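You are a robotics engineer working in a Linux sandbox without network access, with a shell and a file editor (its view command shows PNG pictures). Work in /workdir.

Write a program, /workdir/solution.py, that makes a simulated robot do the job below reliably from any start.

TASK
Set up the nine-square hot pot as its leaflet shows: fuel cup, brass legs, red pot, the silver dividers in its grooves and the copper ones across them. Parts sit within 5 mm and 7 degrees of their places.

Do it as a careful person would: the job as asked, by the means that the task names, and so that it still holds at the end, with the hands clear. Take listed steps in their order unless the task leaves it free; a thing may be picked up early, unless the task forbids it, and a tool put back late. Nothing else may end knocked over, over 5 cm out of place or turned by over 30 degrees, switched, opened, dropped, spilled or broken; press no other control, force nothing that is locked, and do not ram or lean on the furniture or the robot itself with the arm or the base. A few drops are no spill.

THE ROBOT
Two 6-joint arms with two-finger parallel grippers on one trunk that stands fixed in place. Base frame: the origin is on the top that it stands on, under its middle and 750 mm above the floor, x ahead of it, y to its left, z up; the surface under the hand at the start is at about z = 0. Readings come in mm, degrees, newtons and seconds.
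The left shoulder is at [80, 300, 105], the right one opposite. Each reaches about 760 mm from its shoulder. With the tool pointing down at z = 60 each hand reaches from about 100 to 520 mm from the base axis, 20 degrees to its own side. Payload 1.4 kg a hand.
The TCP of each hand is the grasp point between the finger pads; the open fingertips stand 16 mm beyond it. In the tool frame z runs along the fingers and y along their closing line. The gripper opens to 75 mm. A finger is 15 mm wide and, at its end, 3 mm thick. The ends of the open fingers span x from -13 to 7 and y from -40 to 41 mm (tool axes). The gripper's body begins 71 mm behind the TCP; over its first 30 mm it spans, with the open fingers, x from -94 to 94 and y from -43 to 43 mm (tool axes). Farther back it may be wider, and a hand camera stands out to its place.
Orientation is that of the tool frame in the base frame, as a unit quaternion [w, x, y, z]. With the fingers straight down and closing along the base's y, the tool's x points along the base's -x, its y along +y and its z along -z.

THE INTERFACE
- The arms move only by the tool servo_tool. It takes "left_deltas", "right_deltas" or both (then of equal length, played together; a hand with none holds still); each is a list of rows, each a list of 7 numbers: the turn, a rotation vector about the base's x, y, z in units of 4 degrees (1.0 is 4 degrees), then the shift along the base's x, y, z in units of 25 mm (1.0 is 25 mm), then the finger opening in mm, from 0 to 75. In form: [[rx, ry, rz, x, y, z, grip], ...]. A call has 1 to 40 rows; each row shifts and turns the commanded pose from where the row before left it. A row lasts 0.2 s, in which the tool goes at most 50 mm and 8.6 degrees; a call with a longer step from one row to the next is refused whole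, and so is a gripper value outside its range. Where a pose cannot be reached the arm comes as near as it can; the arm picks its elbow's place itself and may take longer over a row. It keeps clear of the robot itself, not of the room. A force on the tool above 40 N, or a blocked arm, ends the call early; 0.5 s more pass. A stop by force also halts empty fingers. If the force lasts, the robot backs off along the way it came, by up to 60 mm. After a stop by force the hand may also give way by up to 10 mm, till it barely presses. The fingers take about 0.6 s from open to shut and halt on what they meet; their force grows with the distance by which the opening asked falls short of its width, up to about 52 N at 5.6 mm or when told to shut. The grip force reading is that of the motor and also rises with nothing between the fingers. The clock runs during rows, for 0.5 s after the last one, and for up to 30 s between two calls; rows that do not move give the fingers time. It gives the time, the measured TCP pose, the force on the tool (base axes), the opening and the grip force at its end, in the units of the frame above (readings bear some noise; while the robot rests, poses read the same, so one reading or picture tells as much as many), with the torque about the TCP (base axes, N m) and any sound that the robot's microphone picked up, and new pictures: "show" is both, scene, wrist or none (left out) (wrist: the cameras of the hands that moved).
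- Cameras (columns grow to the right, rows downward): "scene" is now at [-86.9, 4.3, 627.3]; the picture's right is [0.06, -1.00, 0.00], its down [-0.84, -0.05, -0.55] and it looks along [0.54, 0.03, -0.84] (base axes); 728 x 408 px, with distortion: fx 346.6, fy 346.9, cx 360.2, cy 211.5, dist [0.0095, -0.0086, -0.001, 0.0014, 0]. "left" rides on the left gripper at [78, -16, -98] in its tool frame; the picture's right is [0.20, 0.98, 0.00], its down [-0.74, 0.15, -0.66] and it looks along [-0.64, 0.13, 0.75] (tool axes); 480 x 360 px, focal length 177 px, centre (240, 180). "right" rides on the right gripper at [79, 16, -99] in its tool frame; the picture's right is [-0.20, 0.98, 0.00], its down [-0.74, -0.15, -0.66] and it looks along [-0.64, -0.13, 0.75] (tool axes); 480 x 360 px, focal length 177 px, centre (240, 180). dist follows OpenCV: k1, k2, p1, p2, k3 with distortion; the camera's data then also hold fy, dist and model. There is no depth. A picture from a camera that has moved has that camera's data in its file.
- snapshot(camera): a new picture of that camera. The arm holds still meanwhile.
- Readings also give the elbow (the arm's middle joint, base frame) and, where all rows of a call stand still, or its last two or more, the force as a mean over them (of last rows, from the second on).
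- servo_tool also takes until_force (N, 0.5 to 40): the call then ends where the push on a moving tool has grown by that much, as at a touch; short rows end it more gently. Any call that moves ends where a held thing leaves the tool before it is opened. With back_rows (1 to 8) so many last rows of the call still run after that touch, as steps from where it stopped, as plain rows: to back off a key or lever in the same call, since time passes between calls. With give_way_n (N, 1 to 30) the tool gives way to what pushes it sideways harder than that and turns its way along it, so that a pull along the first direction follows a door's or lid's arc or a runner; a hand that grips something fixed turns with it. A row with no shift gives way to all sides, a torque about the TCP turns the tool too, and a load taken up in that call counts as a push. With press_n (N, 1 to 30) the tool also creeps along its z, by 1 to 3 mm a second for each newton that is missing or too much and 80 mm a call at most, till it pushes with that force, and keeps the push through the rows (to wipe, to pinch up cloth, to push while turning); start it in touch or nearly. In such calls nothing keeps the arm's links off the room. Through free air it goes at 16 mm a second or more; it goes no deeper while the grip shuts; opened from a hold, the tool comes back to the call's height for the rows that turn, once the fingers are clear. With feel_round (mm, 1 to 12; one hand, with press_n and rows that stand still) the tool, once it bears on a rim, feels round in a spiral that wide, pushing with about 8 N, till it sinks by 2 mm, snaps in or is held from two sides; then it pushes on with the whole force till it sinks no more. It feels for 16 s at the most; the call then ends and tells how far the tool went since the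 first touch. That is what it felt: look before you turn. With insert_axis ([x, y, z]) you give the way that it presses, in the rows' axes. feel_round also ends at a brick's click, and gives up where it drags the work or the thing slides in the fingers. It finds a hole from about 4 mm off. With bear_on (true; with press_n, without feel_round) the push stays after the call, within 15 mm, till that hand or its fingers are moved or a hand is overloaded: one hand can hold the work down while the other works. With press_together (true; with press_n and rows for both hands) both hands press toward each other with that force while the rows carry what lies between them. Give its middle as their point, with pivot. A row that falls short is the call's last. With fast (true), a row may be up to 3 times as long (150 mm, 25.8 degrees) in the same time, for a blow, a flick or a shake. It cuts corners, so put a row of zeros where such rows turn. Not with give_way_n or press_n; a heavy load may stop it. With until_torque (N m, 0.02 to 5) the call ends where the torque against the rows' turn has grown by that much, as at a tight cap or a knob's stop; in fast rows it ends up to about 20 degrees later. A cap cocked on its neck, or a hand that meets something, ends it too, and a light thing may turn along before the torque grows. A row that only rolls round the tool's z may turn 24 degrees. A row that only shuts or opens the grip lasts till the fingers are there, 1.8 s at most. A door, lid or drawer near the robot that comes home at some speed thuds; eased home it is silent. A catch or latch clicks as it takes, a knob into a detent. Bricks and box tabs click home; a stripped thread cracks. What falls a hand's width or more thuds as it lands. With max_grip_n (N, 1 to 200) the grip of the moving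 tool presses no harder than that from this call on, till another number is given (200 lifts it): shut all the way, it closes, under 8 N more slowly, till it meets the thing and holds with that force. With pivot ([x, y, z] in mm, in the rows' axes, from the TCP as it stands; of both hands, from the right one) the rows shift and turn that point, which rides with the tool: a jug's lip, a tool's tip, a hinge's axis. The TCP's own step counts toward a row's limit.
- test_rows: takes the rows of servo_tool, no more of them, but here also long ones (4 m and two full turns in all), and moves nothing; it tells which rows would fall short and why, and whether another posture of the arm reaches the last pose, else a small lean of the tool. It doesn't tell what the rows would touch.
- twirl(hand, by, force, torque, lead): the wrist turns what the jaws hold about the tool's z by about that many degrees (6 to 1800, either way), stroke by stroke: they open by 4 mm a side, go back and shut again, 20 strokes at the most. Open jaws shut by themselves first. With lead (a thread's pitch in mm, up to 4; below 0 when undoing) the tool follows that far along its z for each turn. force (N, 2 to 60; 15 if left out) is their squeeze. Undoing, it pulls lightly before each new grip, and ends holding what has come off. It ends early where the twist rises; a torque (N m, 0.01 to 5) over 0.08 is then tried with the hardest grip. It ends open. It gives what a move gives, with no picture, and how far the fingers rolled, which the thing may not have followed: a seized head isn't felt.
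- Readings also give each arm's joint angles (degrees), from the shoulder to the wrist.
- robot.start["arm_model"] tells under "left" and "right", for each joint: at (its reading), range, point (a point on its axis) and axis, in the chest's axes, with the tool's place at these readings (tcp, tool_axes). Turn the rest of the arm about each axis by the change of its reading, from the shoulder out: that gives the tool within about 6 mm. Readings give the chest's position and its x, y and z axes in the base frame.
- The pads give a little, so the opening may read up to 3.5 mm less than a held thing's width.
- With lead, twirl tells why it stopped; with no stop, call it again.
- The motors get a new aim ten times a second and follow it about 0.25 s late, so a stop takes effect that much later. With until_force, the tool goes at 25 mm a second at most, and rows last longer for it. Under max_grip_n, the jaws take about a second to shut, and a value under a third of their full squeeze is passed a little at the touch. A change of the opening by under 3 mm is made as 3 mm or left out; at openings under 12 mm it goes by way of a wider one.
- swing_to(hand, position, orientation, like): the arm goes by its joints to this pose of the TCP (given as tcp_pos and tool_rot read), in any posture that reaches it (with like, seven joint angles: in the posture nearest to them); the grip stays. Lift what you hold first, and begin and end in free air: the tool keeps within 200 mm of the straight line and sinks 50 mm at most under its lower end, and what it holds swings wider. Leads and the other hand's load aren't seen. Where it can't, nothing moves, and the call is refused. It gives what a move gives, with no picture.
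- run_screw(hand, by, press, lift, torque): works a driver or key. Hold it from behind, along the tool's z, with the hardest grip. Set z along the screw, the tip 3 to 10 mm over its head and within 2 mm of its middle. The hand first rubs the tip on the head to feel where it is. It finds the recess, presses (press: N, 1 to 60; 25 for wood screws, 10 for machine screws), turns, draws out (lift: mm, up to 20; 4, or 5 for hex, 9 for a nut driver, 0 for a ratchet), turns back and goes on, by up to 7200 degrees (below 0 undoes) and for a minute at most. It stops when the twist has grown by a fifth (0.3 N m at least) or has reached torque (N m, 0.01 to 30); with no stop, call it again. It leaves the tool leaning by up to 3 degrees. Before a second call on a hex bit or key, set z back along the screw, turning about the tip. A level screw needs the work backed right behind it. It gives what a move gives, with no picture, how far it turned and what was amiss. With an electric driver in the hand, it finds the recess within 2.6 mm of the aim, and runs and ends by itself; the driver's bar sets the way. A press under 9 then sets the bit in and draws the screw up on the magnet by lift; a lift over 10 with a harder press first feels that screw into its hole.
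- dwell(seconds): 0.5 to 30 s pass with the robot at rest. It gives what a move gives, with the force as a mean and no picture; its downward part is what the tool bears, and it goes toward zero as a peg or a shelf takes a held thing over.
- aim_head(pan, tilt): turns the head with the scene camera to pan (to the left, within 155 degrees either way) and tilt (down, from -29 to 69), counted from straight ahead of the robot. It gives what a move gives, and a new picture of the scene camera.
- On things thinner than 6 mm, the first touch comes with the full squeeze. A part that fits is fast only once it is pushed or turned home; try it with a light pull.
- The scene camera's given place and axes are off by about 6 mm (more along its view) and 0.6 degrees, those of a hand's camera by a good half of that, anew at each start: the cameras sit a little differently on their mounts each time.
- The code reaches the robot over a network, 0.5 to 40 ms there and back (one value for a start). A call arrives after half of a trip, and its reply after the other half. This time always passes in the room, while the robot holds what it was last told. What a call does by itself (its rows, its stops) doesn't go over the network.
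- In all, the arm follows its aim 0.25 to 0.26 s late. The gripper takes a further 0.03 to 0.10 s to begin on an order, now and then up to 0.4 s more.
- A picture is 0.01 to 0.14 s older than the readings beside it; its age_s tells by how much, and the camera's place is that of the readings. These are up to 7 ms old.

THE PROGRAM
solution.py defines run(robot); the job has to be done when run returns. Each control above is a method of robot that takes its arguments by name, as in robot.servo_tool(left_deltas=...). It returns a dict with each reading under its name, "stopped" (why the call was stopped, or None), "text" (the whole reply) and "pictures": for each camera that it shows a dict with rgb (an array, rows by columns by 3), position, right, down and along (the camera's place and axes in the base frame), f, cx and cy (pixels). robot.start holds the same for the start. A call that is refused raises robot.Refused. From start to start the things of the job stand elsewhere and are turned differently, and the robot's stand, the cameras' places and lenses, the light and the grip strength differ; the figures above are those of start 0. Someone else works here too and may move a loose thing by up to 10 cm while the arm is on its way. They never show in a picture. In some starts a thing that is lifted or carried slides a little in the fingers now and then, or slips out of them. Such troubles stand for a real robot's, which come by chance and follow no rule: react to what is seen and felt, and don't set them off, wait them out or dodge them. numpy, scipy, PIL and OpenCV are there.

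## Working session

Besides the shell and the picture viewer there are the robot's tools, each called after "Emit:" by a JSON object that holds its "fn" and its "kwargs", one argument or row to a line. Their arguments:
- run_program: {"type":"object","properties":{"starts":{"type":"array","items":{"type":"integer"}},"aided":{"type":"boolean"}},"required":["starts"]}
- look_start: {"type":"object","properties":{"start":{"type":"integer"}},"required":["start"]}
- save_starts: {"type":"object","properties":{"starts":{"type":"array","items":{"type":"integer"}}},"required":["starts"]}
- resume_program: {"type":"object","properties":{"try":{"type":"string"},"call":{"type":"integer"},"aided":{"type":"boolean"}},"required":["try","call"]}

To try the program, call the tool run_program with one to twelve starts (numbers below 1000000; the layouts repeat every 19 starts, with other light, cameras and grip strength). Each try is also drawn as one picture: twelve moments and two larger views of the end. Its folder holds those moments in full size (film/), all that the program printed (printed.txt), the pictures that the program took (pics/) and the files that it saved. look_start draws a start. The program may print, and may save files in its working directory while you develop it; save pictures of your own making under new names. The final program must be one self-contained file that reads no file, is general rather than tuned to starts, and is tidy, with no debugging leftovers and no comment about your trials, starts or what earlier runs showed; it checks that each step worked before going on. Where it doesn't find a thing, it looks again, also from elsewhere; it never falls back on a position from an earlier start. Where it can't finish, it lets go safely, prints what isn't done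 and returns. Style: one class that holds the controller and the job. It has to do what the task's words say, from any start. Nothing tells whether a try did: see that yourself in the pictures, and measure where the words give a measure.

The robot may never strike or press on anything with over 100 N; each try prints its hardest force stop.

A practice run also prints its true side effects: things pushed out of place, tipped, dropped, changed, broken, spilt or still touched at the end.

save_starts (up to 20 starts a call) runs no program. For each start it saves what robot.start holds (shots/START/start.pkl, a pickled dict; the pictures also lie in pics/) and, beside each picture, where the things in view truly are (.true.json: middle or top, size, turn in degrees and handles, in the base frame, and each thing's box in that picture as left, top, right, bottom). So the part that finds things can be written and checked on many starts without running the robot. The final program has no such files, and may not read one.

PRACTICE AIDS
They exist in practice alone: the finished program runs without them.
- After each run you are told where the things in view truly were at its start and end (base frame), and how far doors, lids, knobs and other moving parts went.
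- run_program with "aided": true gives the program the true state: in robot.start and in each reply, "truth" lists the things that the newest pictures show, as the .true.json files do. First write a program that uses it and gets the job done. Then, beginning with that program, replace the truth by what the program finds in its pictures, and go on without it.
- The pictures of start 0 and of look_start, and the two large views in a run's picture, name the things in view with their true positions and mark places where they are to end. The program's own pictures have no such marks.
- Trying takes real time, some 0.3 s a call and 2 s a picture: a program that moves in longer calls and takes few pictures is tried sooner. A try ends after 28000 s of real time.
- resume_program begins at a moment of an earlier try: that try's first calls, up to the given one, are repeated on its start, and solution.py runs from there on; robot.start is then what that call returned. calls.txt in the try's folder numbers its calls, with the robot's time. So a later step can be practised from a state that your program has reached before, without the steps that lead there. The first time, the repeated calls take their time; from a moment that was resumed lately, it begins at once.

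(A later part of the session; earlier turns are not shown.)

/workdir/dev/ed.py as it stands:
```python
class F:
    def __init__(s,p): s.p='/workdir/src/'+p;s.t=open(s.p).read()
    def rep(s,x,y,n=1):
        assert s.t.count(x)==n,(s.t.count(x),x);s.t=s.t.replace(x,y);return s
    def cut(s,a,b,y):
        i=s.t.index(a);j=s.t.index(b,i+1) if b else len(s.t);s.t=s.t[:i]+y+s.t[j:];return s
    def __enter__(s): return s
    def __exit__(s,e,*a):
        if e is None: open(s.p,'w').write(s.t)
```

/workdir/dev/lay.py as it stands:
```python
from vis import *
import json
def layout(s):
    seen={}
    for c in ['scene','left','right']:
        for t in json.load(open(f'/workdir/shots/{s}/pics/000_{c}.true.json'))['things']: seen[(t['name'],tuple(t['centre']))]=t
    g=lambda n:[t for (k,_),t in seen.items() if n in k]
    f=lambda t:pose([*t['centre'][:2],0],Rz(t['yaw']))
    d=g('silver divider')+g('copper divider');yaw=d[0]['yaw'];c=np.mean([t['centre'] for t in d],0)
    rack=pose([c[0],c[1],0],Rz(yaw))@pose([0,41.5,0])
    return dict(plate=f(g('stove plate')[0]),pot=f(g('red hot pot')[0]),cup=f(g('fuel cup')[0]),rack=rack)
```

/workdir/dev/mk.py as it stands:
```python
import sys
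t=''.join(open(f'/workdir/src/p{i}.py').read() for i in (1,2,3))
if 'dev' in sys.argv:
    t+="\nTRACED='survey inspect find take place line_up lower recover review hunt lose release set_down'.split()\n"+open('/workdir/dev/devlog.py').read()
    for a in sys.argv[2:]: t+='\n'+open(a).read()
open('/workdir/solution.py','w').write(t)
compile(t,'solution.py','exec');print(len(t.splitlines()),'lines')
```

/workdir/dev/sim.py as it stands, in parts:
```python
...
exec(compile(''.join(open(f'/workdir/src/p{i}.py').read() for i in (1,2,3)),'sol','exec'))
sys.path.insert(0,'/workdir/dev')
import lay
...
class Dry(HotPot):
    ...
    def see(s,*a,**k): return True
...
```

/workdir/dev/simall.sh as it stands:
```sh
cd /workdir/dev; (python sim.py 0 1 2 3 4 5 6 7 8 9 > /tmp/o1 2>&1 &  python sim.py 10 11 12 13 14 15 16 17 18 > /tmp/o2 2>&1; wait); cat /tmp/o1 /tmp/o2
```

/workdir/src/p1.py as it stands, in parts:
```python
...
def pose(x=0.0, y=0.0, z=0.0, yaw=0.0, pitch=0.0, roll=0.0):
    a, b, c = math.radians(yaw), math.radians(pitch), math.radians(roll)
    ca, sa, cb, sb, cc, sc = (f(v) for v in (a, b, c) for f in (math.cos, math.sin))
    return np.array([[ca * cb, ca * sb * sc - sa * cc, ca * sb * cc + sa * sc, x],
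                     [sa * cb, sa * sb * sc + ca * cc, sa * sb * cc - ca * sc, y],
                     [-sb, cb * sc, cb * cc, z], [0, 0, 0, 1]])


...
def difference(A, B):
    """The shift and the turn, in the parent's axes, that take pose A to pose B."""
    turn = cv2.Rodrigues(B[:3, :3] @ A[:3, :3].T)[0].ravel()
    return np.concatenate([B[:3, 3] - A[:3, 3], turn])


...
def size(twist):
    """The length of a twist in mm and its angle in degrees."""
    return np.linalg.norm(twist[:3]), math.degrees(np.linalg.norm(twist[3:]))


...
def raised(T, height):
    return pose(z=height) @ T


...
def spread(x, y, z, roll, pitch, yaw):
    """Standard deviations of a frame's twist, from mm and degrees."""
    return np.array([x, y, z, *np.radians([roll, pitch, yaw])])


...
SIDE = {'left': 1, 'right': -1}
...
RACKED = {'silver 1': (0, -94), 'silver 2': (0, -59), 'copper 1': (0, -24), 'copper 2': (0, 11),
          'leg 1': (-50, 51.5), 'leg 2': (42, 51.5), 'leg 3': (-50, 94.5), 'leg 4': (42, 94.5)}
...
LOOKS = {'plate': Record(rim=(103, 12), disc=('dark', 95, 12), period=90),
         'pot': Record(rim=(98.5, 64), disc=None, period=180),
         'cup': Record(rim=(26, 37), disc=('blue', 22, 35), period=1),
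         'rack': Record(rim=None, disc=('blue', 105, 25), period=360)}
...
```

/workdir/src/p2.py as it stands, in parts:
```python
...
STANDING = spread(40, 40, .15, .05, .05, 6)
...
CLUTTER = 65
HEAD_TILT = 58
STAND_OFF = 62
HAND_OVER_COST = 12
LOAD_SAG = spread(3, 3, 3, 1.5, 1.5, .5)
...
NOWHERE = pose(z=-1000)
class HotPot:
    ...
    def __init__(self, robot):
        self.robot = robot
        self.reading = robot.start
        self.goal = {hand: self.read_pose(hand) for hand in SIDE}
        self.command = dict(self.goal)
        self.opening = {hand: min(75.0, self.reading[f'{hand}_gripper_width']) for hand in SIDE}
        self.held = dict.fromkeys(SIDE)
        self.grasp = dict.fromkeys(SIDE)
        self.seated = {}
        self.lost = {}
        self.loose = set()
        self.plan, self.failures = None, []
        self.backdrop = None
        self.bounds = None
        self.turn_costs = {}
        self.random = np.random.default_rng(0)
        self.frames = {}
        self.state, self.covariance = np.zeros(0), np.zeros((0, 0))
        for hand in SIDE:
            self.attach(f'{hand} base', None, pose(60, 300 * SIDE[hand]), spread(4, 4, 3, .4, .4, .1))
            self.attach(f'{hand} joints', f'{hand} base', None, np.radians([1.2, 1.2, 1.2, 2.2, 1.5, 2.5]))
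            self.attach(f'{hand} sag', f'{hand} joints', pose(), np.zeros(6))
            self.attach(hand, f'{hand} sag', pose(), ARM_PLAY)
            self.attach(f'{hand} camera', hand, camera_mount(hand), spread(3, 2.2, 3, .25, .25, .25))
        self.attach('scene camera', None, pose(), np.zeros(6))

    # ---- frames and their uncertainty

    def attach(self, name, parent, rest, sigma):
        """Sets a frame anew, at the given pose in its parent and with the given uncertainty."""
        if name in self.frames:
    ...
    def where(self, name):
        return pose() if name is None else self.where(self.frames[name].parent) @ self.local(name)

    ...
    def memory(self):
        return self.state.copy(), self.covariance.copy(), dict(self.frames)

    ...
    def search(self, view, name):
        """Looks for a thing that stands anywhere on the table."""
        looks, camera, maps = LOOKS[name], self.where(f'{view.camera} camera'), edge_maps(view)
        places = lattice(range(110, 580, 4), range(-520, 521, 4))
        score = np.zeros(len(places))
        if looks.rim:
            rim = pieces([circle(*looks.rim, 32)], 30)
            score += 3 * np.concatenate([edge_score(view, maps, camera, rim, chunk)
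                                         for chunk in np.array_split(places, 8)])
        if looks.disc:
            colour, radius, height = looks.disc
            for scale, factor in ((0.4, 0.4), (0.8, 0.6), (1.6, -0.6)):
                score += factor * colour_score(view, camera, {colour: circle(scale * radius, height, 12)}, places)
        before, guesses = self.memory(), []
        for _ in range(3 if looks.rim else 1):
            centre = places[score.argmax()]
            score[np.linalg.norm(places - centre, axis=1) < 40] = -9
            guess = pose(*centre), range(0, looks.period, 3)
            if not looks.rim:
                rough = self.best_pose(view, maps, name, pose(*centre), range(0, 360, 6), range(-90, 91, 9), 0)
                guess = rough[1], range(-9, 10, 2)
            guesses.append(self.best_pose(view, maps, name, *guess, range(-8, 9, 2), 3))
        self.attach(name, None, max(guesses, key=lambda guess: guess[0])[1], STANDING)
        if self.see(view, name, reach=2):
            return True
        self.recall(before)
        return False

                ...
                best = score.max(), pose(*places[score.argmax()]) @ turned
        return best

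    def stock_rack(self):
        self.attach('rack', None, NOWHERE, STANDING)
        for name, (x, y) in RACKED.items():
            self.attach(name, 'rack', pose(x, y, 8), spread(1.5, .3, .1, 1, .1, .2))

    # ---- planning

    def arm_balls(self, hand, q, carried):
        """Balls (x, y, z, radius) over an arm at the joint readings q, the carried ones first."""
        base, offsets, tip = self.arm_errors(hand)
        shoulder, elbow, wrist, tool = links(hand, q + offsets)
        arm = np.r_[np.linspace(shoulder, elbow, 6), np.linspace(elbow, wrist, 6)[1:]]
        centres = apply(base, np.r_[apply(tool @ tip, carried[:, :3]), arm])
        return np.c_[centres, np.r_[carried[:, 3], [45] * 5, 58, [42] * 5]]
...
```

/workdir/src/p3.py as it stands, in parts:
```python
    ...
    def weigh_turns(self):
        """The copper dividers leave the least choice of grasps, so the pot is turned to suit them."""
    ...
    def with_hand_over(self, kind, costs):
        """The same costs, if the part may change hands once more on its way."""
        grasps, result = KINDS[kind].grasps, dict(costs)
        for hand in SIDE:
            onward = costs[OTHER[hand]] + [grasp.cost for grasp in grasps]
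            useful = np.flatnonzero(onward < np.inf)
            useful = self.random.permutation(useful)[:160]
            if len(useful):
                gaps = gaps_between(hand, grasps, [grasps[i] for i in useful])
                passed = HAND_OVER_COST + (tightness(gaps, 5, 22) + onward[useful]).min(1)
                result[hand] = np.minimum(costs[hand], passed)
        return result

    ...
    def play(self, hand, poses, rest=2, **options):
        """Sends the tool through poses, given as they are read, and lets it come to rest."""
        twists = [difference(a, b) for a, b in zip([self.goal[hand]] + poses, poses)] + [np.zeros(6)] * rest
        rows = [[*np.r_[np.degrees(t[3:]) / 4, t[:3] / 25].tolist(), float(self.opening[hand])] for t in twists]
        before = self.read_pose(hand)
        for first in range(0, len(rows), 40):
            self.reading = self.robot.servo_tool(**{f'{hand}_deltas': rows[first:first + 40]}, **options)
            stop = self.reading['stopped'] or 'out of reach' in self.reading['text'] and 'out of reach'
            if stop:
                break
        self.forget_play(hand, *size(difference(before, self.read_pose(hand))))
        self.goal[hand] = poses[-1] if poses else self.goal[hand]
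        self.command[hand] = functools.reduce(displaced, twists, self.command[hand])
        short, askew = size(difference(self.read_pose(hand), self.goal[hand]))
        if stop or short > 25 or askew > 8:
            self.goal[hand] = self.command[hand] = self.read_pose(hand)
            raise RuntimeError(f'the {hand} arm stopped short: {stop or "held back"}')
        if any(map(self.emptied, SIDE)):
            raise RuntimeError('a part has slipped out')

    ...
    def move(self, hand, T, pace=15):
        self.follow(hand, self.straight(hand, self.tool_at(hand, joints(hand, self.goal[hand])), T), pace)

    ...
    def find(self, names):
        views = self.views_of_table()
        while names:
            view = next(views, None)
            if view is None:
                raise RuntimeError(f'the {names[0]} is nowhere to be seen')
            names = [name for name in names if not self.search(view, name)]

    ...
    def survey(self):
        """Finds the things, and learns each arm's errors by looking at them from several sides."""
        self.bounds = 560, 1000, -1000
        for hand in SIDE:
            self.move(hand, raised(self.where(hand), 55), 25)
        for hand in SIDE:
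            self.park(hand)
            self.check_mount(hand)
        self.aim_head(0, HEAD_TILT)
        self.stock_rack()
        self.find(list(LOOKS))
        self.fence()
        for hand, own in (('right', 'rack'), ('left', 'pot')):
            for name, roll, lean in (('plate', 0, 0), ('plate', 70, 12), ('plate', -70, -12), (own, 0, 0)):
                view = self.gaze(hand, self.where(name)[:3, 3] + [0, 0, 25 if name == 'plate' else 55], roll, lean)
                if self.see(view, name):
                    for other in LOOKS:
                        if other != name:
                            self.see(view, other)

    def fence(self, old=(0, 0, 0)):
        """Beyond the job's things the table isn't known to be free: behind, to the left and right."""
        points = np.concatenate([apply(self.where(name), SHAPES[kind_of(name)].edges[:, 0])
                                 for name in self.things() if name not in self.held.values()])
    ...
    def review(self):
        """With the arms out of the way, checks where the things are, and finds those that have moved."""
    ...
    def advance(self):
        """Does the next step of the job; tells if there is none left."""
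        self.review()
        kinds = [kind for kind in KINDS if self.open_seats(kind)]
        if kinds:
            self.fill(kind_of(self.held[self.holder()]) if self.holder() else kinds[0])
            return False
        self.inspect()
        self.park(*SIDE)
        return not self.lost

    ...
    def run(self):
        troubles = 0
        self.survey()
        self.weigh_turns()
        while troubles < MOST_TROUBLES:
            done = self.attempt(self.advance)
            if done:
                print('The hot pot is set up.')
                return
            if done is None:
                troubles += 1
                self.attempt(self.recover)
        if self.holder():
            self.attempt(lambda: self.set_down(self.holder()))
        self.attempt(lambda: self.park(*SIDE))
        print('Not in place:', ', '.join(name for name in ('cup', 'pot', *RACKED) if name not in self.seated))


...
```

```bash
cd /workdir/dev; cat > /tmp/e.py <<'EOF'
import sys; sys.path.insert(0,'/workdir/dev')
from ed import F
with F('p3.py') as f:
    f.rep("""        twists = [difference(a, b) for a, b in zip([self.goal[hand]] + poses, poses)] + [np.zeros(6)] * rest
""","""        twists = []
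        for twist in map(difference, [self.goal[hand]] + poses, poses):
            count = 1 + int(max(np.divide(size(twist), LONGEST_ROW)))
            twists += [twist / count] * count
        twists += [np.zeros(6)] * rest
""")
    f.rep("""        self.bounds = 560, 1000, -1000
        for hand in SIDE:
            self.move(hand, raised(self.where(hand), 55), 25)
""","""        for hand in SIDE:
            T = self.where(hand)
            self.move(hand, raised(T, max(0, 185 - T[2, 3])), 25)
""")
    f.rep("""        self.stock_rack()
        self.find(list(LOOKS))""","""        self.find(list(LOOKS))""")
    f.rep("""                            self.see(view, other)

    def fence""","""                            self.see(view, other)
        self.weigh_turns()
        self.surveyed = True

    def fence""")
    f.rep("""        self.review()
        kinds = [""","""        if not self.surveyed:
            self.survey()
        self.review()
        kinds = [""")
    f.rep("""        troubles = 0
        self.survey()
        self.weigh_turns()
""","""        troubles = 0
""")
with F('p2.py') as f:
    f.rep("""        self.backdrop = None
        self.bounds = None
""","""        self.surveyed, self.backdrop = False, None
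        self.bounds = 560, 1000, -1000
""")
    f.rep("""        self.attach('scene camera', None, pose(), np.zeros(6))
""","""        self.attach('scene camera', None, pose(), np.zeros(6))
        for name in LOOKS:
            self.attach(name, None, NOWHERE, STANDING)
        for name, (x, y) in RACKED.items():
            self.attach(name, 'rack', pose(x, y, 8), spread(1.5, .3, .1, 1, .1, .2))
""")
    f.cut("    def stock_rack(self):","    # ---- planning","")
    f.rep("""        before, guesses = self.memory(), []
""","""        before, guesses, old = self.memory(), [], self.where(name)
        heading = math.degrees(math.atan2(old[1, 0], old[0, 0]))
""")
    f.rep("guess = pose(*centre), range(0, looks.period, 3)","guess = pose(*centre, heading), range(-looks.period // 2, looks.period // 2, 3)")
    f.rep("HEAD_TILT = 58\n","HEAD_TILT = 58\nLONGEST_ROW = 49, 8.4\n")
EOF
python /tmp/e.py; cat sim.py; grep -n "stock_rack" *.py
```

```text
# kinematic dry run of the planner with perfect vision
import sys,pickle,time,os
os.environ['OMP_NUM_THREADS']='1';os.environ['OPENBLAS_NUM_THREADS']='1'
exec(compile(''.join(open(f'/workdir/src/p{i}.py').read() for i in (1,2,3)),'sol','exec'))
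sys.path.insert(0,'/workdir/dev')
import lay
from scipy.spatial.transform import Rotation as Rot
np.set_printoptions(precision=1,suppress=True,linewidth=170)
class Fake:
    Refused=KeyError
    def __init__(s,n):
        s.start=pickle.load(open(f'/workdir/shots/{n}/start.pkl','rb'));s.calls=0;s.rows=0;s.J=None;s.w={h:75 for h in SIDE};s.minroom=99;s.width={}
    def servo_tool(s,left_deltas=None,right_deltas=None,**k):
        d=dict(s.start,text='',stopped=None);s.calls+=1
        for h,rows in(('left',left_deltas),('right',right_deltas)):
            for r in rows or []:
                assert np.linalg.norm(r[:3])*4<8.6 and np.linalg.norm(r[3:6])<2,r
                s.T[h]=displaced(s.T[h],np.r_[25*np.array(r[3:6]),np.radians(4*np.array(r[:3]))]);s.rows+=1;s.w[h]=r[6];s.minroom=min(s.minroom,room(joints(h,s.T[h])))
            d[h+'_tcp_pos']=s.T[h][:3,3];q=Rot.from_matrix(s.T[h][:3,:3]).as_quat();d[h+'_tool_rot']=q[[3,0,1,2]];d[h+'_gripper_width']=s.w[h] or s.width[h]
        return d
    def dwell(s,**k): return s.servo_tool()
def desc(G):
    p=G@pose(-4);return f'({p[0,3]:.0f},{p[2,3]:.0f},t{-np.degrees(np.arctan2(G[2,0],-G[2,2])):.0f})'
class Dry(HotPot):
    def snapshot(s,c): s.pics+=1;return 1
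    def aim_head(s,*a): pass
    def see(s,*a,**k): return True
    def in_sight(s,*a): return True
    def locate(s,*a,**k): return True
    def review(s,*a,**k):
        for h in SIDE: s.park(h)
    def check_mount(s,h): pass
    def verify(s,*a): pass
    def search(s,v,name): s.attach(name,None,s.Y[name],STANDING);return True
    def route(s,h,T,o):
        try: p=super().route(h,T,o)
        except RuntimeError:
            print(' [NOWAY',h,s.held,s.where(h)[:3,3],s.read_joints(h),T[:3,3],s.motors(h,T),']',end='');s.fail=(h,T,o);raise
        B=s.balls_now(OTHER[h]);g=s.clearance(h,p,o,B,s.load_of(h));s.gaps.append(g.min())
        if g.min()<4:
            i=g.argmin();why=[n for n in s.things() if s.clearance(h,p[i:i+1],o,B,s.load_of(h),skip=n)[0]>g[i]+.01]
            print(f' [gap {g.min():.0f} at {i}/{len(g)} {h} {s.held[h]} {why} {forward(h,p[i])[:3,3]} {p[i]}]',end='')
        return p
    def take(s,p):
        s.robot.width[p.hand]=p.grasp.width
        print(f' {">" if s.holder() else p.name[:3]+":"}{p.hand[0]}{p.cost:.0f}{desc(p.grasp.pose) if VERB or p.name[:3] in ("sil","cop") else ""}',end='',flush=True);super().take(p)
VERB=0
def go(n,Y=None):
    R=Fake(n);J=Dry(R);R.T={h:J.read_pose(h) for h in SIDE};J.Y=Y or lay.layout(n);J.pics=0;J.gaps=[];t=time.time();print(n,end='')
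    try: J.run()
    except RuntimeError as e: print(' FAIL',e,end='')
    print(f' | calls {R.calls} rows {R.rows} pics {J.pics} gap {min(J.gaps):.1f} room {R.minroom:.1f} {time.time()-t:.0f}s');return J
if __name__=='__main__':
    for n in map(int,sys.argv[1:]): go(n)
s1.py:20:        if name=='rack': J.stock_rack()
```

```bash
cd /workdir/dev; nproc; sed -i 's/    def verify(s,\*a): pass/    def verify(s,*a): pass\n    def inspect(s,*a): pass/' sim.py; time sh simall.sh | cut -c1-330
```

```text
2
0 cup:l4 leg:r1 leg:r2 leg:r4 leg:r1 pot:l1 sil:r21(78,36,t25) >l4(-40,36,t30) sil:r21(78,36,t25) >l4(-40,36,t30) cop:r3(0,36,t25) cop:r3(0,36,t20)The hot pot is set up.
 | calls 201 rows 2048 pics 77 gap 9.5 room 2.5 20s
1 cup:l4 leg:l5 leg:r13 leg:r12 leg:r0 pot:l21 sil:l6(-10,36,t30) sil:l3(-24,36,t25) cop:r36(0,36,t0) >l23(-74,26,t105) >r8(0,36,t35) cop:r7(0,36,t25)The hot pot is set up.
 | calls 203 rows 2051 pics 77 gap 7.0 room 2.5 19s
2 cup:l4 leg:r1 leg:r2 leg:r6 leg:r8 pot:l0 sil:r7(0,36,t25) sil:r3(0,36,t25) cop:r3(0,36,t20) cop:r3(0,36,t20)The hot pot is set up.
 | calls 186 rows 1888 pics 69 gap 13.4 room 2.5 19s
3 cup:l4 leg:r1 leg:r0 leg:r1 leg:r0 pot:l0 sil:r26(78,36,t15) >l8(-40,36,t35) sil:r27(78,36,t15) >l8(-40,36,t35) cop:r3(0,36,t20) cop:r3(0,36,t20)The hot pot is set up.
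 | calls 202 rows 2034 pics 77 gap 10.3 room 2.5 20s
4 cup:l4 leg:r1 leg:r0 leg:r5 leg:r4 pot:l0 sil:r7(0,36,t25) sil:r21(78,36,t25) >l4(-40,36,t30) cop:r3(0,36,t25) cop:r3(0,36,t20)The hot pot is set up.
 | calls 193 rows 1992 pics 73 gap 6.4 room 2.5 19s
5 cup:l4 leg:l3 leg:r3 leg:r3 leg:r0 pot:l6 sil:l3(-10,36,t25) sil:l3(-10,36,t25) cop:r12(0,36,t30) cop:r4(0,36,t25)The hot pot is set up.
 | calls 187 rows 1859 pics 69 gap 9.8 room 2.5 19s
6 cup:l4 leg:l1 leg:r3 leg:r1 leg:r2 pot:l21 sil:r4(0,36,t25) sil:l3(0,36,t25) cop:l3(0,36,t25) cop:l3(0,36,t25)The hot pot is set up.
 | calls 186 rows 1859 pics 69 gap 10.4 room 2.5 20s
7 cup:r4 leg:r1 leg:r0 leg:r1 leg:r3 pot:l1 sil:r3(0,36,t25) sil:r3(10,36,t20) cop:r11(0,36,t15) cop:r13(0,36,t10)The hot pot is set up.
 | calls 188 rows 1821 pics 69 gap 4.8 room 2.5 18s
8 cup:l4 leg:r1 leg:r0 leg:r1 leg:r0 pot:l0 sil:l3(-10,36,t25) sil:r25(78,36,t20) >l6(-40,36,t30) cop:r3(0,36,t25) cop:r3(0,36,t20)The hot pot is set up.
 | calls 193 rows 1947 pics 73 gap 11.3 room 2.5 20s
9 cup:l4 leg:r1 leg:r0 leg:r1 leg:r1 pot:l0 sil:r6(40,36,t25) sil:r9(40,36,t25) cop:r3(0,36,t20) cop:r3(0,36,t20)The hot pot is set up.
 | calls 187 rows 1778 pics 69 gap 15.0 room 2.5 17s
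10 cup:l4 leg:r1 leg:l3 leg:r3 leg:r0 pot:l1 sil:r6(0,36,t25) sil:r22(78,36,t25) >l4(-40,36,t30) cop:r4(0,36,t25) cop:r3(0,36,t25)The hot pot is set up.
 | calls 194 rows 1956 pics 73 gap 9.5 room 2.5 21s
11 cup:l4 leg:r1 leg:r1 leg:r4 leg:r8 pot:l1 sil:r21(78,36,t25) >l4(-40,36,t30) sil:r21(78,36,t25) >l4(-40,36,t30) cop:r3(0,36,t25) cop:r3(0,36,t20)The hot pot is set up.
 | calls 201 rows 2066 pics 77 gap 12.4 room 2.5 21s
12 cup:l4 leg:r1 leg:r1 leg:r1 leg:r0 pot:l1 sil:l6(-10,36,t30) sil:r23(78,36,t25) >l4(-40,36,t30) cop:r3(0,36,t25) cop:r3(0,36,t20)The hot pot is set up.
 | calls 194 rows 1994 pics 73 gap 11.2 room 2.5 19s
13 cup:l4 leg:r1 leg:r0 leg:r1 leg:r0 pot:l1 sil:r5(0,36,t25) sil:r3(0,36,t25) cop:r3(0,36,t25) cop:r3(0,36,t20)The hot pot is set up.
 | calls 185 rows 1797 pics 69 gap 11.3 room 2.5 17s
14 cup:l4 leg:r1 leg:r1 leg:r0 leg:r1 pot:l1 sil:r4(0,36,t25) sil:r2(0,36,t25) cop:r4(0,36,t25) cop:r3(0,36,t25)The hot pot is set up.
 | calls 185 rows 1813 pics 69 gap 15.0 room 2.5 18s
15 cup:l4 leg:r1 leg:r1 leg:r1 leg:r1 pot:l0 sil:r4(0,36,t25) sil:r27(78,36,t15) >l8(-40,36,t35) cop:r3(0,36,t20) cop:r3(0,36,t20)The hot pot is set up.
 | calls 194 rows 1966 pics 73 gap 8.0 room 2.5 20s
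16 cup:l4 leg:r1 leg:r0 leg:r1 leg:r0 pot:l0 sil:r8(-10,36,t25) sil:r22(78,36,t25) >l4(-40,36,t30) cop:r3(0,36,t25) cop:r3(0,36,t20)The hot pot is set up.
 | calls 193 rows 1958 pics 73 gap 11.3 room 2.5 19s
17 cup:l4 leg:r1 leg:r0 leg:r1 leg:r3 pot:l0 sil:r21(78,36,t25) >l4(-40,36,t30) sil:r23(78,36,t25) >l4(-40,36,t30) cop:r3(0,36,t20) cop:r3(0,36,t20)The hot pot is set up.
 | calls 201 rows 2053 pics 77 gap 11.3 room 2.5 20s
18 cup:l4 leg:r1 leg:r1 leg:r1 leg:r2 pot:l0 sil:r23(78,36,t25) >l4(-40,36,t30) sil:r25(78,36,t20) >l6(-40,36,t30) cop:r3(0,36,t20) cop:r3(0,36,t20)The hot pot is set up.
 | calls 202 rows 2064 pics 77 gap 11.3 room 2.5 19s
real	3m11.248s
user	6m3.429s
sys	0m0.667s
```

```bash
cd /workdir; python dev/mk.py dev
```

```text
1926 lines
```

Emit:
{"fn": "run_program", "kwargs": {
  "starts": [19,20,21,22,23,24,25,26,27,28]
}}

```text
start 19: the program ran to its end; ended at 682 s after 393 calls; force stops 0; side effects: none; picture: runs/012_start19/film.png
truly, at the start (base frame, mm): cast iron stove plate middle [300.0, 35.0, 14.0], turned -116.0 degrees; fuel cup middle [482.0, 125.0, 19.0], turned 88.0 degrees; brass stove leg middle [445.0, -276.0, 54.0], turned -89.0 degrees; brass stove leg middle [443.0, -184.0, 54.0], turned -89.0 degrees; brass stove leg middle [488.0, -275.0, 54.0], turned -89.0 degrees; brass stove leg middle [486.0, -183.0, 54.0], turned -89.0 degrees; red hot pot middle [338.0, 314.0, 32.0], turned -3.0 degrees; silver divider middle [299.0, -233.0, 34.0], turned -89.0 degrees; silver divider middle [334.0, -232.0, 34.0], turned -89.0 degrees; copper divider middle [369.0, -231.0, 34.0], turned -89.0 degrees; copper divider middle [404.0, -231.0, 34.0], turned -89.0 degrees; blue drying rack middle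 [393.0, -231.0, 11.0], turned -89.0 degrees; end board middle [294.0, -445.0, 24.0], turned -90.0 degrees; square dish middle [387.0, 478.0, 14.0], turned -84.0 degrees; grooved side board middle [390.0, -495.0, 29.0], turned -90.0 degrees; grooved side board middle [342.0, -495.0, 29.0], turned -90.0 degrees
truly, at the end (base frame, mm): cast iron stove plate middle [300.0, 35.0, 14.0], turned -116.0 degrees; brass stove leg middle [227.0, 9.0, 58.0], turned -161.0 degrees; brass stove leg middle [275.0, 107.0, 58.0], turned 109.0 degrees; red hot pot middle [300.0, 34.0, 120.0], turned -25.0 degrees; silver divider middle [314.0, 64.0, 118.0], turned -25.0 degrees; silver divider middle [286.0, 4.0, 118.0], turned -25.0 degrees; copper divider middle [331.0, 20.0, 118.0], turned -115.0 degrees; copper divider middle [271.0, 48.0, 118.0], turned -115.0 degrees; end board middle [294.0, -445.0, 24.0], turned -90.0 degrees; grooved side board middle [342.0, -495.0, 29.0], turned -90.0 degrees; small triangular dish middle [257.0, 492.0, 14.0], turned -170.0 degrees; end board middle [294.0, -545.0, 24.0], turned -90.0 degrees; green drying rack middle [342.0, -495.0, 1.0], turned -90.0 degrees; grooved side board middle [390.0, -495.0, 29.0], turned -90.0 degrees; ribbed drain board middle [177.0, -500.0, -1.0], turned -86.0 degrees; square dish middle [387.0, 478.0, 14.0], turned -84.0 degrees
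The hot pot is set up.
cpu 50.101846248 calls 393 t 681.9

start 20: the program ran to its end; ended at 967 s after 463 calls; force stops 0; side effects: none; picture: runs/012_start20/film.png
truly, at the start (base frame, mm): cast iron stove plate middle [413.0, 10.0, 14.0], turned -7.0 degrees; fuel cup middle [497.0, 165.0, 19.0], turned 90.0 degrees; brass stove leg middle [361.0, -272.0, 54.0], turned -90.0 degrees; brass stove leg middle [362.0, -180.0, 54.0], turned -90.0 degrees; brass stove leg middle [404.0, -272.0, 54.0], turned -90.0 degrees; brass stove leg middle [405.0, -180.0, 54.0], turned -90.0 degrees; red hot pot middle [308.0, 268.0, 32.0], turned 1.0 degrees; silver divider middle [216.0, -225.0, 34.0], turned -90.0 degrees; silver divider middle [251.0, -225.0, 34.0], turned -90.0 degrees; copper divider middle [286.0, -225.0, 34.0], turned -90.0 degrees; copper divider middle [321.0, -225.0, 34.0], turned -90.0 degrees; blue drying rack middle [310.0, -225.0, 11.0], turned -90.0 degrees; end board middle [294.0, -445.0, 24.0], turned -90.0 degrees; square dish middle [387.0, 478.0, 14.0], turned -84.0 degrees; grooved side board middle [390.0, -495.0, 29.0], turned -90.0 degrees; grooved side board middle [342.0, -495.0, 29.0], turned -90.0 degrees
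truly, at the end (base frame, mm): cast iron stove plate middle [413.0, 10.0, 14.0], turned -7.0 degrees; brass stove leg middle [365.0, 71.0, 58.0], turned 128.0 degrees; brass stove leg middle [353.0, -38.0, 58.0], turned -142.0 degrees; red hot pot middle [412.0, 9.0, 120.0], turned -7.0 degrees; silver divider middle [407.0, -23.0, 118.0], turned -7.0 degrees; silver divider middle [415.0, 42.0, 118.0], turned -7.0 degrees; copper divider middle [444.0, 5.0, 118.0], turned -97.0 degrees; copper divider middle [378.0, 13.0, 118.0], turned -97.0 degrees; end board middle [294.0, -445.0, 24.0], turned -90.0 degrees; small triangular dish middle [257.0, 492.0, 14.0], turned -170.0 degrees; grooved side board middle [342.0, -495.0, 29.0], turned -90.0 degrees; end board middle [294.0, -545.0, 24.0], turned -90.0 degrees; green drying rack middle [342.0, -495.0, 1.0], turned -90.0 degrees; grooved side board middle [390.0, -495.0, 29.0], turned -90.0 degrees; ribbed drain board middle [177.0, -500.0, -1.0], turned -86.0 degrees; square dish middle [387.0, 478.0, 14.0], turned -84.0 degrees
Trouble: the silver 1 is not seen in its seat.
!! found silver 1 at [405. -22. 119.] tilt 0 true None tilt None seated cpu 75
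!! found silver 2 at [413.  43. 120.] tilt 0 true None tilt None seated cpu 80
The hot pot is set up.
cpu 206.358189808 calls 463 t 966.6

start 21: the program ran to its end; ended at 588 s after 246 calls; force stops 0; side effects: none; picture: runs/012_start21/film.png
truly, at the start (base frame, mm): cast iron stove plate middle [236.0, 2.0, 14.0], turned -179.0 degrees; fuel cup middle [464.0, 25.0, 19.0], turned -43.0 degrees; brass stove leg middle [462.0, -273.0, 54.0], turned -86.0 degrees; brass stove leg middle [455.0, -181.0, 54.0], turned -86.0 degrees; brass stove leg middle [505.0, -269.0, 54.0], turned -86.0 degrees; brass stove leg middle [498.0, -178.0, 54.0], turned -86.0 degrees; red hot pot middle [265.0, 236.0, 32.0], turned 1.0 degrees; silver divider middle [314.0, -238.0, 34.0], turned -86.0 degrees; silver divider middle [349.0, -235.0, 34.0], turned -86.0 degrees; copper divider middle [384.0, -232.0, 34.0], turned -86.0 degrees; copper divider middle [418.0, -230.0, 34.0], turned -86.0 degrees; blue drying rack middle [407.0, -230.0, 11.0], turned -86.0 degrees; end board middle [294.0, -445.0, 24.0], turned -90.0 degrees; square dish middle [387.0, 478.0, 14.0], turned -84.0 degrees; grooved side board middle [390.0, -495.0, 29.0], turned -90.0 degrees; grooved side board middle [342.0, -495.0, 29.0], turned -90.0 degrees
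truly, at the end (base frame, mm): cast iron stove plate middle [236.0, 2.0, 14.0], turned -179.0 degrees; fuel cup middle [236.0, 2.0, 31.0], turned -23.0 degrees; brass stove leg middle [290.0, 58.0, 58.0], turned 45.0 degrees; brass stove leg middle [180.0, 56.0, 58.0], turned 136.0 degrees; brass stove leg middle [505.0, -269.0, 54.0], turned -86.0 degrees; brass stove leg middle [183.0, -54.0, 58.0], turned -134.0 degrees; red hot pot middle [265.0, 236.0, 32.0], turned 1.0 degrees; silver divider middle [314.0, -238.0, 34.0], turned -86.0 degrees; silver divider middle [349.0, -235.0, 34.0], turned -86.0 degrees; copper divider middle [384.0, -232.0, 34.0], turned -86.0 degrees; copper divider middle [418.0, -230.0, 34.0], turned -86.0 degrees; end board middle [294.0, -445.0, 24.0], turned -90.0 degrees; grooved side board middle [342.0, -495.0, 29.0], turned -90.0 degrees; small triangular dish middle [257.0, 492.0, 14.0], turned -170.0 degrees; end board middle [294.0, -545.0, 24.0], turned -90.0 degrees; green drying rack middle [342.0, -495.0, 1.0], turned -90.0 degrees
Trouble: the leg 3 is not seen in its seat.
!! found leg 3 at [180. -54.  58.] tilt 0 true None tilt None seated cpu 53
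Trouble: the rack is not where it was.
Trouble: the rack is not where it was.
Trouble: the rack is not where it was.
Trouble: the rack is not where it was.
Trouble: the rack is not where it was.
Trouble: the rack is not where it was.
Trouble: the rack is not where it was.
Trouble: the rack is not where it was.
Trouble: the rack is not where it was.
Trouble: the rack is not where it was.
Trouble: the rack is not where it was.
Trouble: the rack is not where it was.
Trouble: the rack is not where it was.
Not in place: pot, silver 1, silver 2, copper 1, copper 2, leg 4
cpu 99.76834698 calls 246 t 588.3

start 22: the program ran to its end; ended at 766 s after 406 calls; force stops 0; side effects: none; picture: runs/012_start22/film.png
truly, at the start (base frame, mm): cast iron stove plate middle [213.0, -10.0, 14.0], turned -32.0 degrees; fuel cup middle [432.0, 23.0, 19.0], turned 83.0 degrees; brass stove leg middle [377.0, -314.0, 54.0], turned -88.0 degrees; brass stove leg middle [374.0, -222.0, 54.0], turned -88.0 degrees; brass stove leg middle [420.0, -313.0, 54.0], turned -88.0 degrees; brass stove leg middle [417.0, -221.0, 54.0], turned -88.0 degrees; red hot pot middle [331.0, 266.0, 32.0], turned 2.0 degrees; silver divider middle [231.0, -272.0, 34.0], turned -88.0 degrees; silver divider middle [266.0, -271.0, 34.0], turned -88.0 degrees; copper divider middle [301.0, -270.0, 34.0], turned -88.0 degrees; copper divider middle [336.0, -269.0, 34.0], turned -88.0 degrees; blue drying rack middle [325.0, -269.0, 11.0], turned -88.0 degrees; square dish middle [337.0, 428.0, 14.0], turned -84.0 degrees; small triangular dish middle [447.0, 480.0, 14.0], turned -82.0 degrees; end board middle [244.0, -495.0, 24.0], turned -90.0 degrees; grooved side board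 middle [340.0, -545.0, 29.0], turned -90.0 degrees
truly, at the end (base frame, mm): cast iron stove plate middle [213.0, -10.0, 14.0], turned -32.0 degrees; brass stove leg middle [138.0, -28.0, 58.0], turned -167.0 degrees; brass stove leg middle [196.0, 66.0, 58.0], turned 102.0 degrees; red hot pot middle [213.0, -9.0, 120.0], turned -32.0 degrees; silver divider middle [232.0, 19.0, 118.0], turned -32.0 degrees; silver divider middle [197.0, -37.0, 118.0], turned -32.0 degrees; copper divider middle [186.0, 8.0, 118.0], turned -123.0 degrees; copper divider middle [242.0, -27.0, 118.0], turned -122.0 degrees; end board middle [244.0, -495.0, 24.0], turned -90.0 degrees; grooved side board middle [292.0, -545.0, 29.0], turned -90.0 degrees; small triangular dish middle [207.0, 442.0, 14.0], turned -170.0 degrees; grooved side board middle [340.0, -545.0, 29.0], turned -90.0 degrees; green drying rack middle [292.0, -545.0, 1.0], turned -90.0 degrees; end board middle [244.0, -595.0, 24.0], turned -90.0 degrees; square dish middle [337.0, 428.0, 14.0], turned -84.0 degrees; lacquer tray middle [267.0, 615.0, 9.0], turned -90.0 degrees
Trouble: the leg 1 is not seen in its seat.
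!! found leg 1 at [145. -28.  58.] tilt 0 true None tilt None seated cpu 52
The hot pot is set up.
cpu 101.132724868 calls 406 t 766.2

start 23: the program ran to its end; ended at 438 s after 233 calls; force stops 0; side effects: hp pot is still touched; picture: runs/012_start23/film.png
truly, at the start (base frame, mm): cast iron stove plate middle [261.0, 30.0, 14.0], turned 173.0 degrees; fuel cup middle [448.0, 83.0, 19.0], turned 91.0 degrees; brass stove leg middle [395.0, -257.0, 54.0], turned -93.0 degrees; brass stove leg middle [400.0, -165.0, 54.0], turned -93.0 degrees; brass stove leg middle [438.0, -259.0, 54.0], turned -93.0 degrees; brass stove leg middle [443.0, -167.0, 54.0], turned -93.0 degrees; red hot pot middle [258.0, 268.0, 32.0], turned -180.0 degrees; silver divider middle [252.0, -203.0, 34.0], turned -93.0 degrees; silver divider middle [287.0, -205.0, 34.0], turned -93.0 degrees; copper divider middle [322.0, -207.0, 34.0], turned -93.0 degrees; copper divider middle [357.0, -209.0, 34.0], turned -93.0 degrees; blue drying rack middle [346.0, -208.0, 11.0], turned -93.0 degrees; end board middle [294.0, -445.0, 24.0], turned -90.0 degrees; square dish middle [387.0, 478.0, 14.0], turned -84.0 degrees; grooved side board middle [390.0, -495.0, 29.0], turned -90.0 degrees; grooved side board middle [342.0, -495.0, 29.0], turned -90.0 degrees
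truly, at the end (base frame, mm): cast iron stove plate middle [261.0, 30.0, 14.0], turned 173.0 degrees; fuel cup middle [262.0, 30.0, 31.0], turned -44.0 degrees; brass stove leg middle [322.0, 78.0, 58.0], turned 37.0 degrees; brass stove leg middle [200.0, -17.0, 58.0], turned -142.0 degrees; brass stove leg middle [213.0, 90.0, 58.0], turned 127.0 degrees; brass stove leg middle [309.0, -31.0, 58.0], turned -52.0 degrees; red hot pot middle [219.0, 239.0, 37.0], turned -179.0 degrees; silver divider middle [252.0, -203.0, 34.0], turned -93.0 degrees; silver divider middle [287.0, -205.0, 34.0], turned -93.0 degrees; copper divider middle [322.0, -207.0, 34.0], turned -93.0 degrees; copper divider middle [357.0, -209.0, 34.0], turned -93.0 degrees; end board middle [294.0, -445.0, 24.0], turned -90.0 degrees; small triangular dish middle [257.0, 492.0, 14.0], turned -170.0 degrees; end board middle [294.0, -545.0, 24.0], turned -90.0 degrees; grooved side board middle [342.0, -495.0, 29.0], turned -90.0 degrees; green drying rack middle [342.0, -495.0, 1.0], turned -90.0 degrees
Trouble: the left arm has no clear way.
Trouble: the left arm has no clear way.
Trouble: the left arm has no clear way.
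Trouble: the left arm has no clear way.
Trouble: the left arm has no clear way.
Trouble: the left arm has no clear way.
Trouble: the left arm has no clear way.
Trouble: the left arm has no clear way.
Trouble: the left arm has no clear way.
Trouble: the left arm has no clear way.
Trouble: the left arm has no clear way.
Trouble: the left arm has no clear way.
Trouble: the left arm has no clear way.
Trouble: the left arm has no clear way.
Not in place: pot, silver 1, silver 2, copper 1, copper 2
cpu 37.322047642 calls 233 t 438.4

start 24: the program ran to its end; ended at 677 s after 395 calls; force stops 0; side effects: none; picture: runs/012_start24/film.png
truly, at the start (base frame, mm): cast iron stove plate middle [329.0, 70.0, 14.0], turned -88.0 degrees; fuel cup middle [484.0, 108.0, 19.0], turned 103.0 degrees; brass stove leg middle [407.0, -214.0, 54.0], turned -74.0 degrees; brass stove leg middle [382.0, -126.0, 54.0], turned -74.0 degrees; brass stove leg middle [448.0, -202.0, 54.0], turned -74.0 degrees; brass stove leg middle [423.0, -114.0, 54.0], turned -74.0 degrees; red hot pot middle [323.0, 310.0, 32.0], turned 5.0 degrees; silver divider middle [255.0, -210.0, 34.0], turned -74.0 degrees; silver divider middle [289.0, -200.0, 34.0], turned -74.0 degrees; copper divider middle [322.0, -190.0, 34.0], turned -74.0 degrees; copper divider middle [356.0, -181.0, 34.0], turned -74.0 degrees; blue drying rack middle [345.0, -184.0, 11.0], turned -74.0 degrees; end board middle [294.0, -445.0, 24.0], turned -90.0 degrees; square dish middle [387.0, 478.0, 14.0], turned -84.0 degrees; grooved side board middle [390.0, -495.0, 29.0], turned -90.0 degrees; grooved side board middle [342.0, -495.0, 29.0], turned -90.0 degrees
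truly, at the end (base frame, mm): cast iron stove plate middle [329.0, 70.0, 14.0], turned -88.0 degrees; brass stove leg middle [272.0, 124.0, 58.0], turned 136.0 degrees; brass stove leg middle [275.0, 15.0, 58.0], turned -134.0 degrees; red hot pot middle [327.0, 72.0, 120.0], turned 1.0 degrees; silver divider middle [326.0, 105.0, 118.0], turned 1.0 degrees; silver divider middle [328.0, 39.0, 118.0], turned 1.0 degrees; copper divider middle [294.0, 72.0, 118.0], turned -89.0 degrees; copper divider middle [360.0, 73.0, 118.0], turned -89.0 degrees; end board middle [294.0, -445.0, 24.0], turned -90.0 degrees; small triangular dish middle [257.0, 492.0, 14.0], turned -170.0 degrees; grooved side board middle [342.0, -495.0, 29.0], turned -90.0 degrees; end board middle [294.0, -545.0, 24.0], turned -90.0 degrees; green drying rack middle [342.0, -495.0, 1.0], turned -90.0 degrees; grooved side board middle [390.0, -495.0, 29.0], turned -90.0 degrees; ribbed drain board middle [177.0, -500.0, -1.0], turned -86.0 degrees; square dish middle [387.0, 478.0, 14.0], turned -84.0 degrees
The hot pot is set up.
cpu 49.83048848 calls 395 t 676.7

start 25: the program ran to its end; ended at 876 s after 390 calls; force stops 0; side effects: none; picture: runs/012_start25/film.png
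truly, at the start (base frame, mm): cast iron stove plate middle [326.0, 56.0, 14.0], turned 8.0 degrees; fuel cup middle [489.0, 152.0, 19.0], turned 88.0 degrees; brass stove leg middle [325.0, -233.0, 54.0], turned -74.0 degrees; brass stove leg middle [299.0, -145.0, 54.0], turned -74.0 degrees; brass stove leg middle [366.0, -221.0, 54.0], turned -74.0 degrees; brass stove leg middle [341.0, -133.0, 54.0], turned -74.0 degrees; red hot pot middle [383.0, 303.0, 32.0], turned 0.0 degrees; silver divider middle [172.0, -228.0, 34.0], turned -74.0 degrees; silver divider middle [206.0, -219.0, 34.0], turned -74.0 degrees; copper divider middle [240.0, -209.0, 34.0], turned -74.0 degrees; copper divider middle [273.0, -199.0, 34.0], turned -74.0 degrees; blue drying rack middle [263.0, -203.0, 11.0], turned -74.0 degrees; end board middle [294.0, -445.0, 24.0], turned -90.0 degrees; square dish middle [387.0, 478.0, 14.0], turned -84.0 degrees; grooved side board middle [390.0, -495.0, 29.0], turned -90.0 degrees; grooved side board middle [342.0, -495.0, 29.0], turned -90.0 degrees
truly, at the end (base frame, mm): cast iron stove plate middle [326.0, 56.0, 14.0], turned 8.0 degrees; brass stove leg middle [280.0, -6.0, 58.0], turned -127.0 degrees; brass stove leg middle [264.0, 102.0, 58.0], turned 143.0 degrees; red hot pot middle [325.0, 55.0, 120.0], turned 8.0 degrees; silver divider middle [321.0, 88.0, 118.0], turned 8.0 degrees; silver divider middle [330.0, 22.0, 118.0], turned -172.0 degrees; copper divider middle [358.0, 60.0, 118.0], turned -82.0 degrees; copper divider middle [293.0, 51.0, 118.0], turned -82.0 degrees; end board middle [294.0, -445.0, 24.0], turned -90.0 degrees; grooved side board middle [342.0, -495.0, 29.0], turned -90.0 degrees; small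 triangular dish middle [257.0, 492.0, 14.0], turned -170.0 degrees; end board middle [294.0, -545.0, 24.0], turned -90.0 degrees; green drying rack middle [342.0, -495.0, 1.0], turned -90.0 degrees; grooved side board middle [390.0, -495.0, 29.0], turned -90.0 degrees; ribbed drain board middle [177.0, -500.0, -1.0], turned -86.0 degrees; square dish middle [387.0, 478.0, 14.0], turned -84.0 degrees
Trouble: the cup is not where it was.
Trouble: the leg 2 is not seen in its seat.
!! found leg 2 at [285.  -5.  58.] tilt 0 true None tilt None seated cpu 54
Trouble: the silver 2 is not seen in its seat.
!! found silver 2 at [335.  23. 120.] tilt 0 true None tilt None seated cpu 106
The hot pot is set up.
cpu 217.227743752 calls 390 t 876.0

start 26: the program ran to its end; ended at 855 s after 388 calls; force stops 0; side effects: none; picture: runs/012_start26/film.png
truly, at the start (base frame, mm): cast iron stove plate middle [298.0, -123.0, 14.0], turned -98.0 degrees; fuel cup middle [483.0, -97.0, 19.0], turned 77.0 degrees; brass stove leg middle [335.0, -420.0, 54.0], turned -86.0 degrees; brass stove leg middle [329.0, -328.0, 54.0], turned -86.0 degrees; brass stove leg middle [378.0, -417.0, 54.0], turned -86.0 degrees; brass stove leg middle [372.0, -325.0, 54.0], turned -86.0 degrees; red hot pot middle [302.0, 127.0, 32.0], turned 6.0 degrees; silver divider middle [187.0, -383.0, 34.0], turned -86.0 degrees; silver divider middle [222.0, -380.0, 34.0], turned -86.0 degrees; copper divider middle [257.0, -378.0, 34.0], turned -86.0 degrees; copper divider middle [292.0, -376.0, 34.0], turned -86.0 degrees; square dish middle [387.0, 328.0, 14.0], turned -84.0 degrees; small triangular dish middle [497.0, 380.0, 14.0], turned -82.0 degrees; ribbed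 drain board middle [177.0, -650.0, -1.0], turned -86.0 degrees; end board middle [294.0, -595.0, 24.0], turned -90.0 degrees; small triangular dish middle [257.0, 342.0, 14.0], turned -170.0 degrees
truly, at the end (base frame, mm): cast iron stove plate middle [298.0, -123.0, 14.0], turned -98.0 degrees; brass stove leg middle [237.0, -169.0, 58.0], turned -143.0 degrees; brass stove leg middle [251.0, -61.0, 58.0], turned 127.0 degrees; red hot pot middle [298.0, -121.0, 120.0], turned -8.0 degrees; silver divider middle [303.0, -88.0, 118.0], turned -8.0 degrees; silver divider middle [293.0, -153.0, 118.0], turned -8.0 degrees; copper divider middle [331.0, -125.0, 118.0], turned 82.0 degrees; copper divider middle [266.0, -116.0, 118.0], turned 82.0 degrees; lacquer tray middle [317.0, 515.0, 9.0], turned -90.0 degrees; blue drying rack middle [281.0, -377.0, 11.0], turned -86.0 degrees; end board middle [294.0, -595.0, 24.0], turned -90.0 degrees; small triangular dish middle [257.0, 342.0, 14.0], turned -170.0 degrees; grooved side board middle [342.0, -645.0, 29.0], turned -90.0 degrees; square dish middle [387.0, 328.0, 14.0], turned -84.0 degrees; green drying rack middle [342.0, -645.0, 1.0], turned -90.0 degrees; grooved side board middle [390.0, -645.0, 29.0], turned -90.0 degrees
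Trouble: the silver 1 is not seen in its seat.
!! found silver 1 at [293. -90. 120.] tilt 0 true None tilt None seated cpu 74
Trouble: the silver 2 is not seen in its seat.
!! found silver 2 at [ 284. -155.  120.] tilt 0 true None tilt None seated cpu 148
The hot pot is set up.
cpu 269.922370735 calls 388 t 855.1

start 27: the program ran to its end; ended at 776 s after 389 calls; force stops 0; side effects: none; picture: runs/012_start27/film.png
truly, at the start (base frame, mm): cast iron stove plate middle [249.0, 38.0, 14.0], turned 173.0 degrees; fuel cup middle [444.0, 32.0, 19.0], turned -14.0 degrees; brass stove leg middle [351.0, -250.0, 54.0], turned -79.0 degrees; brass stove leg middle [334.0, -160.0, 54.0], turned -79.0 degrees; brass stove leg middle [393.0, -242.0, 54.0], turned -79.0 degrees; brass stove leg middle [376.0, -152.0, 54.0], turned -79.0 degrees; red hot pot middle [386.0, 284.0, 32.0], turned -2.0 degrees; silver divider middle [200.0, -232.0, 34.0], turned -79.0 degrees; silver divider middle [235.0, -226.0, 34.0], turned -79.0 degrees; copper divider middle [269.0, -219.0, 34.0], turned -79.0 degrees; copper divider middle [303.0, -213.0, 34.0], turned -79.0 degrees; blue drying rack middle [292.0, -215.0, 11.0], turned -79.0 degrees; square dish middle [387.0, 478.0, 14.0], turned -84.0 degrees; end board middle [294.0, -445.0, 24.0], turned -90.0 degrees; grooved side board middle [390.0, -495.0, 29.0], turned -90.0 degrees; grooved side board middle [342.0, -495.0, 29.0], turned -90.0 degrees
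truly, at the end (base frame, mm): cast iron stove plate middle [249.0, 38.0, 14.0], turned 173.0 degrees; brass stove leg middle [201.0, 98.0, 58.0], turned 128.0 degrees; brass stove leg middle [188.0, -10.0, 58.0], turned -142.0 degrees; red hot pot middle [248.0, 39.0, 120.0], turned -8.0 degrees; silver divider middle [244.0, 7.0, 118.0], turned -7.0 degrees; silver divider middle [253.0, 72.0, 118.0], turned -7.0 degrees; copper divider middle [281.0, 36.0, 118.0], turned -98.0 degrees; copper divider middle [216.0, 44.0, 118.0], turned -98.0 degrees; end board middle [294.0, -445.0, 24.0], turned -90.0 degrees; small triangular dish middle [257.0, 492.0, 14.0], turned -170.0 degrees; grooved side board middle [342.0, -495.0, 29.0], turned -90.0 degrees; end board middle [294.0, -545.0, 24.0], turned -90.0 degrees; green drying rack middle [342.0, -495.0, 1.0], turned -90.0 degrees; grooved side board middle [390.0, -495.0, 29.0], turned -90.0 degrees; ribbed drain board middle [177.0, -500.0, -1.0], turned -86.0 degrees; square dish middle [387.0, 478.0, 14.0], turned -84.0 degrees
Trouble: the silver 1 is not seen in its seat.
!! found silver 1 at [240.  10. 119.] tilt 0 true None tilt None seated cpu 74
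The hot pot is set up.
cpu 123.057207435 calls 389 t 776.3

start 28: the program ran to its end; ended at 769 s after 394 calls; force stops 0; side effects: none; picture: runs/012_start28/film.png
truly, at the start (base frame, mm): cast iron stove plate middle [237.0, -61.0, 14.0], turned -107.0 degrees; fuel cup middle [432.0, 5.0, 19.0], turned 3.0 degrees; brass stove leg middle [417.0, -359.0, 54.0], turned -84.0 degrees; brass stove leg middle [408.0, -268.0, 54.0], turned -84.0 degrees; brass stove leg middle [460.0, -355.0, 54.0], turned -84.0 degrees; brass stove leg middle [451.0, -264.0, 54.0], turned -84.0 degrees; red hot pot middle [346.0, 195.0, 32.0], turned -1.0 degrees; silver divider middle [268.0, -328.0, 34.0], turned -84.0 degrees; silver divider middle [303.0, -324.0, 34.0], turned -84.0 degrees; copper divider middle [338.0, -321.0, 34.0], turned -84.0 degrees; copper divider middle [373.0, -317.0, 34.0], turned -84.0 degrees; blue drying rack middle [362.0, -318.0, 11.0], turned -84.0 degrees; square dish middle [387.0, 378.0, 14.0], turned -84.0 degrees; small triangular dish middle [497.0, 430.0, 14.0], turned -82.0 degrees; small triangular dish middle [257.0, 392.0, 14.0], turned -170.0 degrees; end board middle [294.0, -545.0, 24.0], turned -90.0 degrees
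truly, at the end (base frame, mm): cast iron stove plate middle [237.0, -61.0, 14.0], turned -107.0 degrees; brass stove leg middle [169.0, -98.0, 58.0], turned -152.0 degrees; brass stove leg middle [201.0, 7.0, 58.0], turned 118.0 degrees; red hot pot middle [236.0, -60.0, 120.0], turned -17.0 degrees; silver divider middle [246.0, -29.0, 118.0], turned -17.0 degrees; silver divider middle [226.0, -92.0, 118.0], turned 163.0 degrees; copper divider middle [205.0, -51.0, 118.0], turned 73.0 degrees; copper divider middle [267.0, -70.0, 118.0], turned 73.0 degrees; end board middle [294.0, -545.0, 24.0], turned -90.0 degrees; small triangular dish middle [257.0, 392.0, 14.0], turned -170.0 degrees; lacquer tray middle [317.0, 565.0, 9.0], turned -90.0 degrees; grooved side board middle [342.0, -595.0, 29.0], turned -90.0 degrees; square dish middle [387.0, 378.0, 14.0], turned -84.0 degrees; green drying rack middle [342.0, -595.0, 1.0], turned -90.0 degrees; grooved side board middle [390.0, -595.0, 29.0], turned -90.0 degrees; end board middle [294.0, -645.0, 24.0], turned -90.0 degrees
Trouble: the silver 2 is not seen in its seat.
!! found silver 2 at [228. -93. 120.] tilt 0 true None tilt None seated cpu 109
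The hot pot is set up.
cpu 156.731993308 calls 394 t 769.3
```

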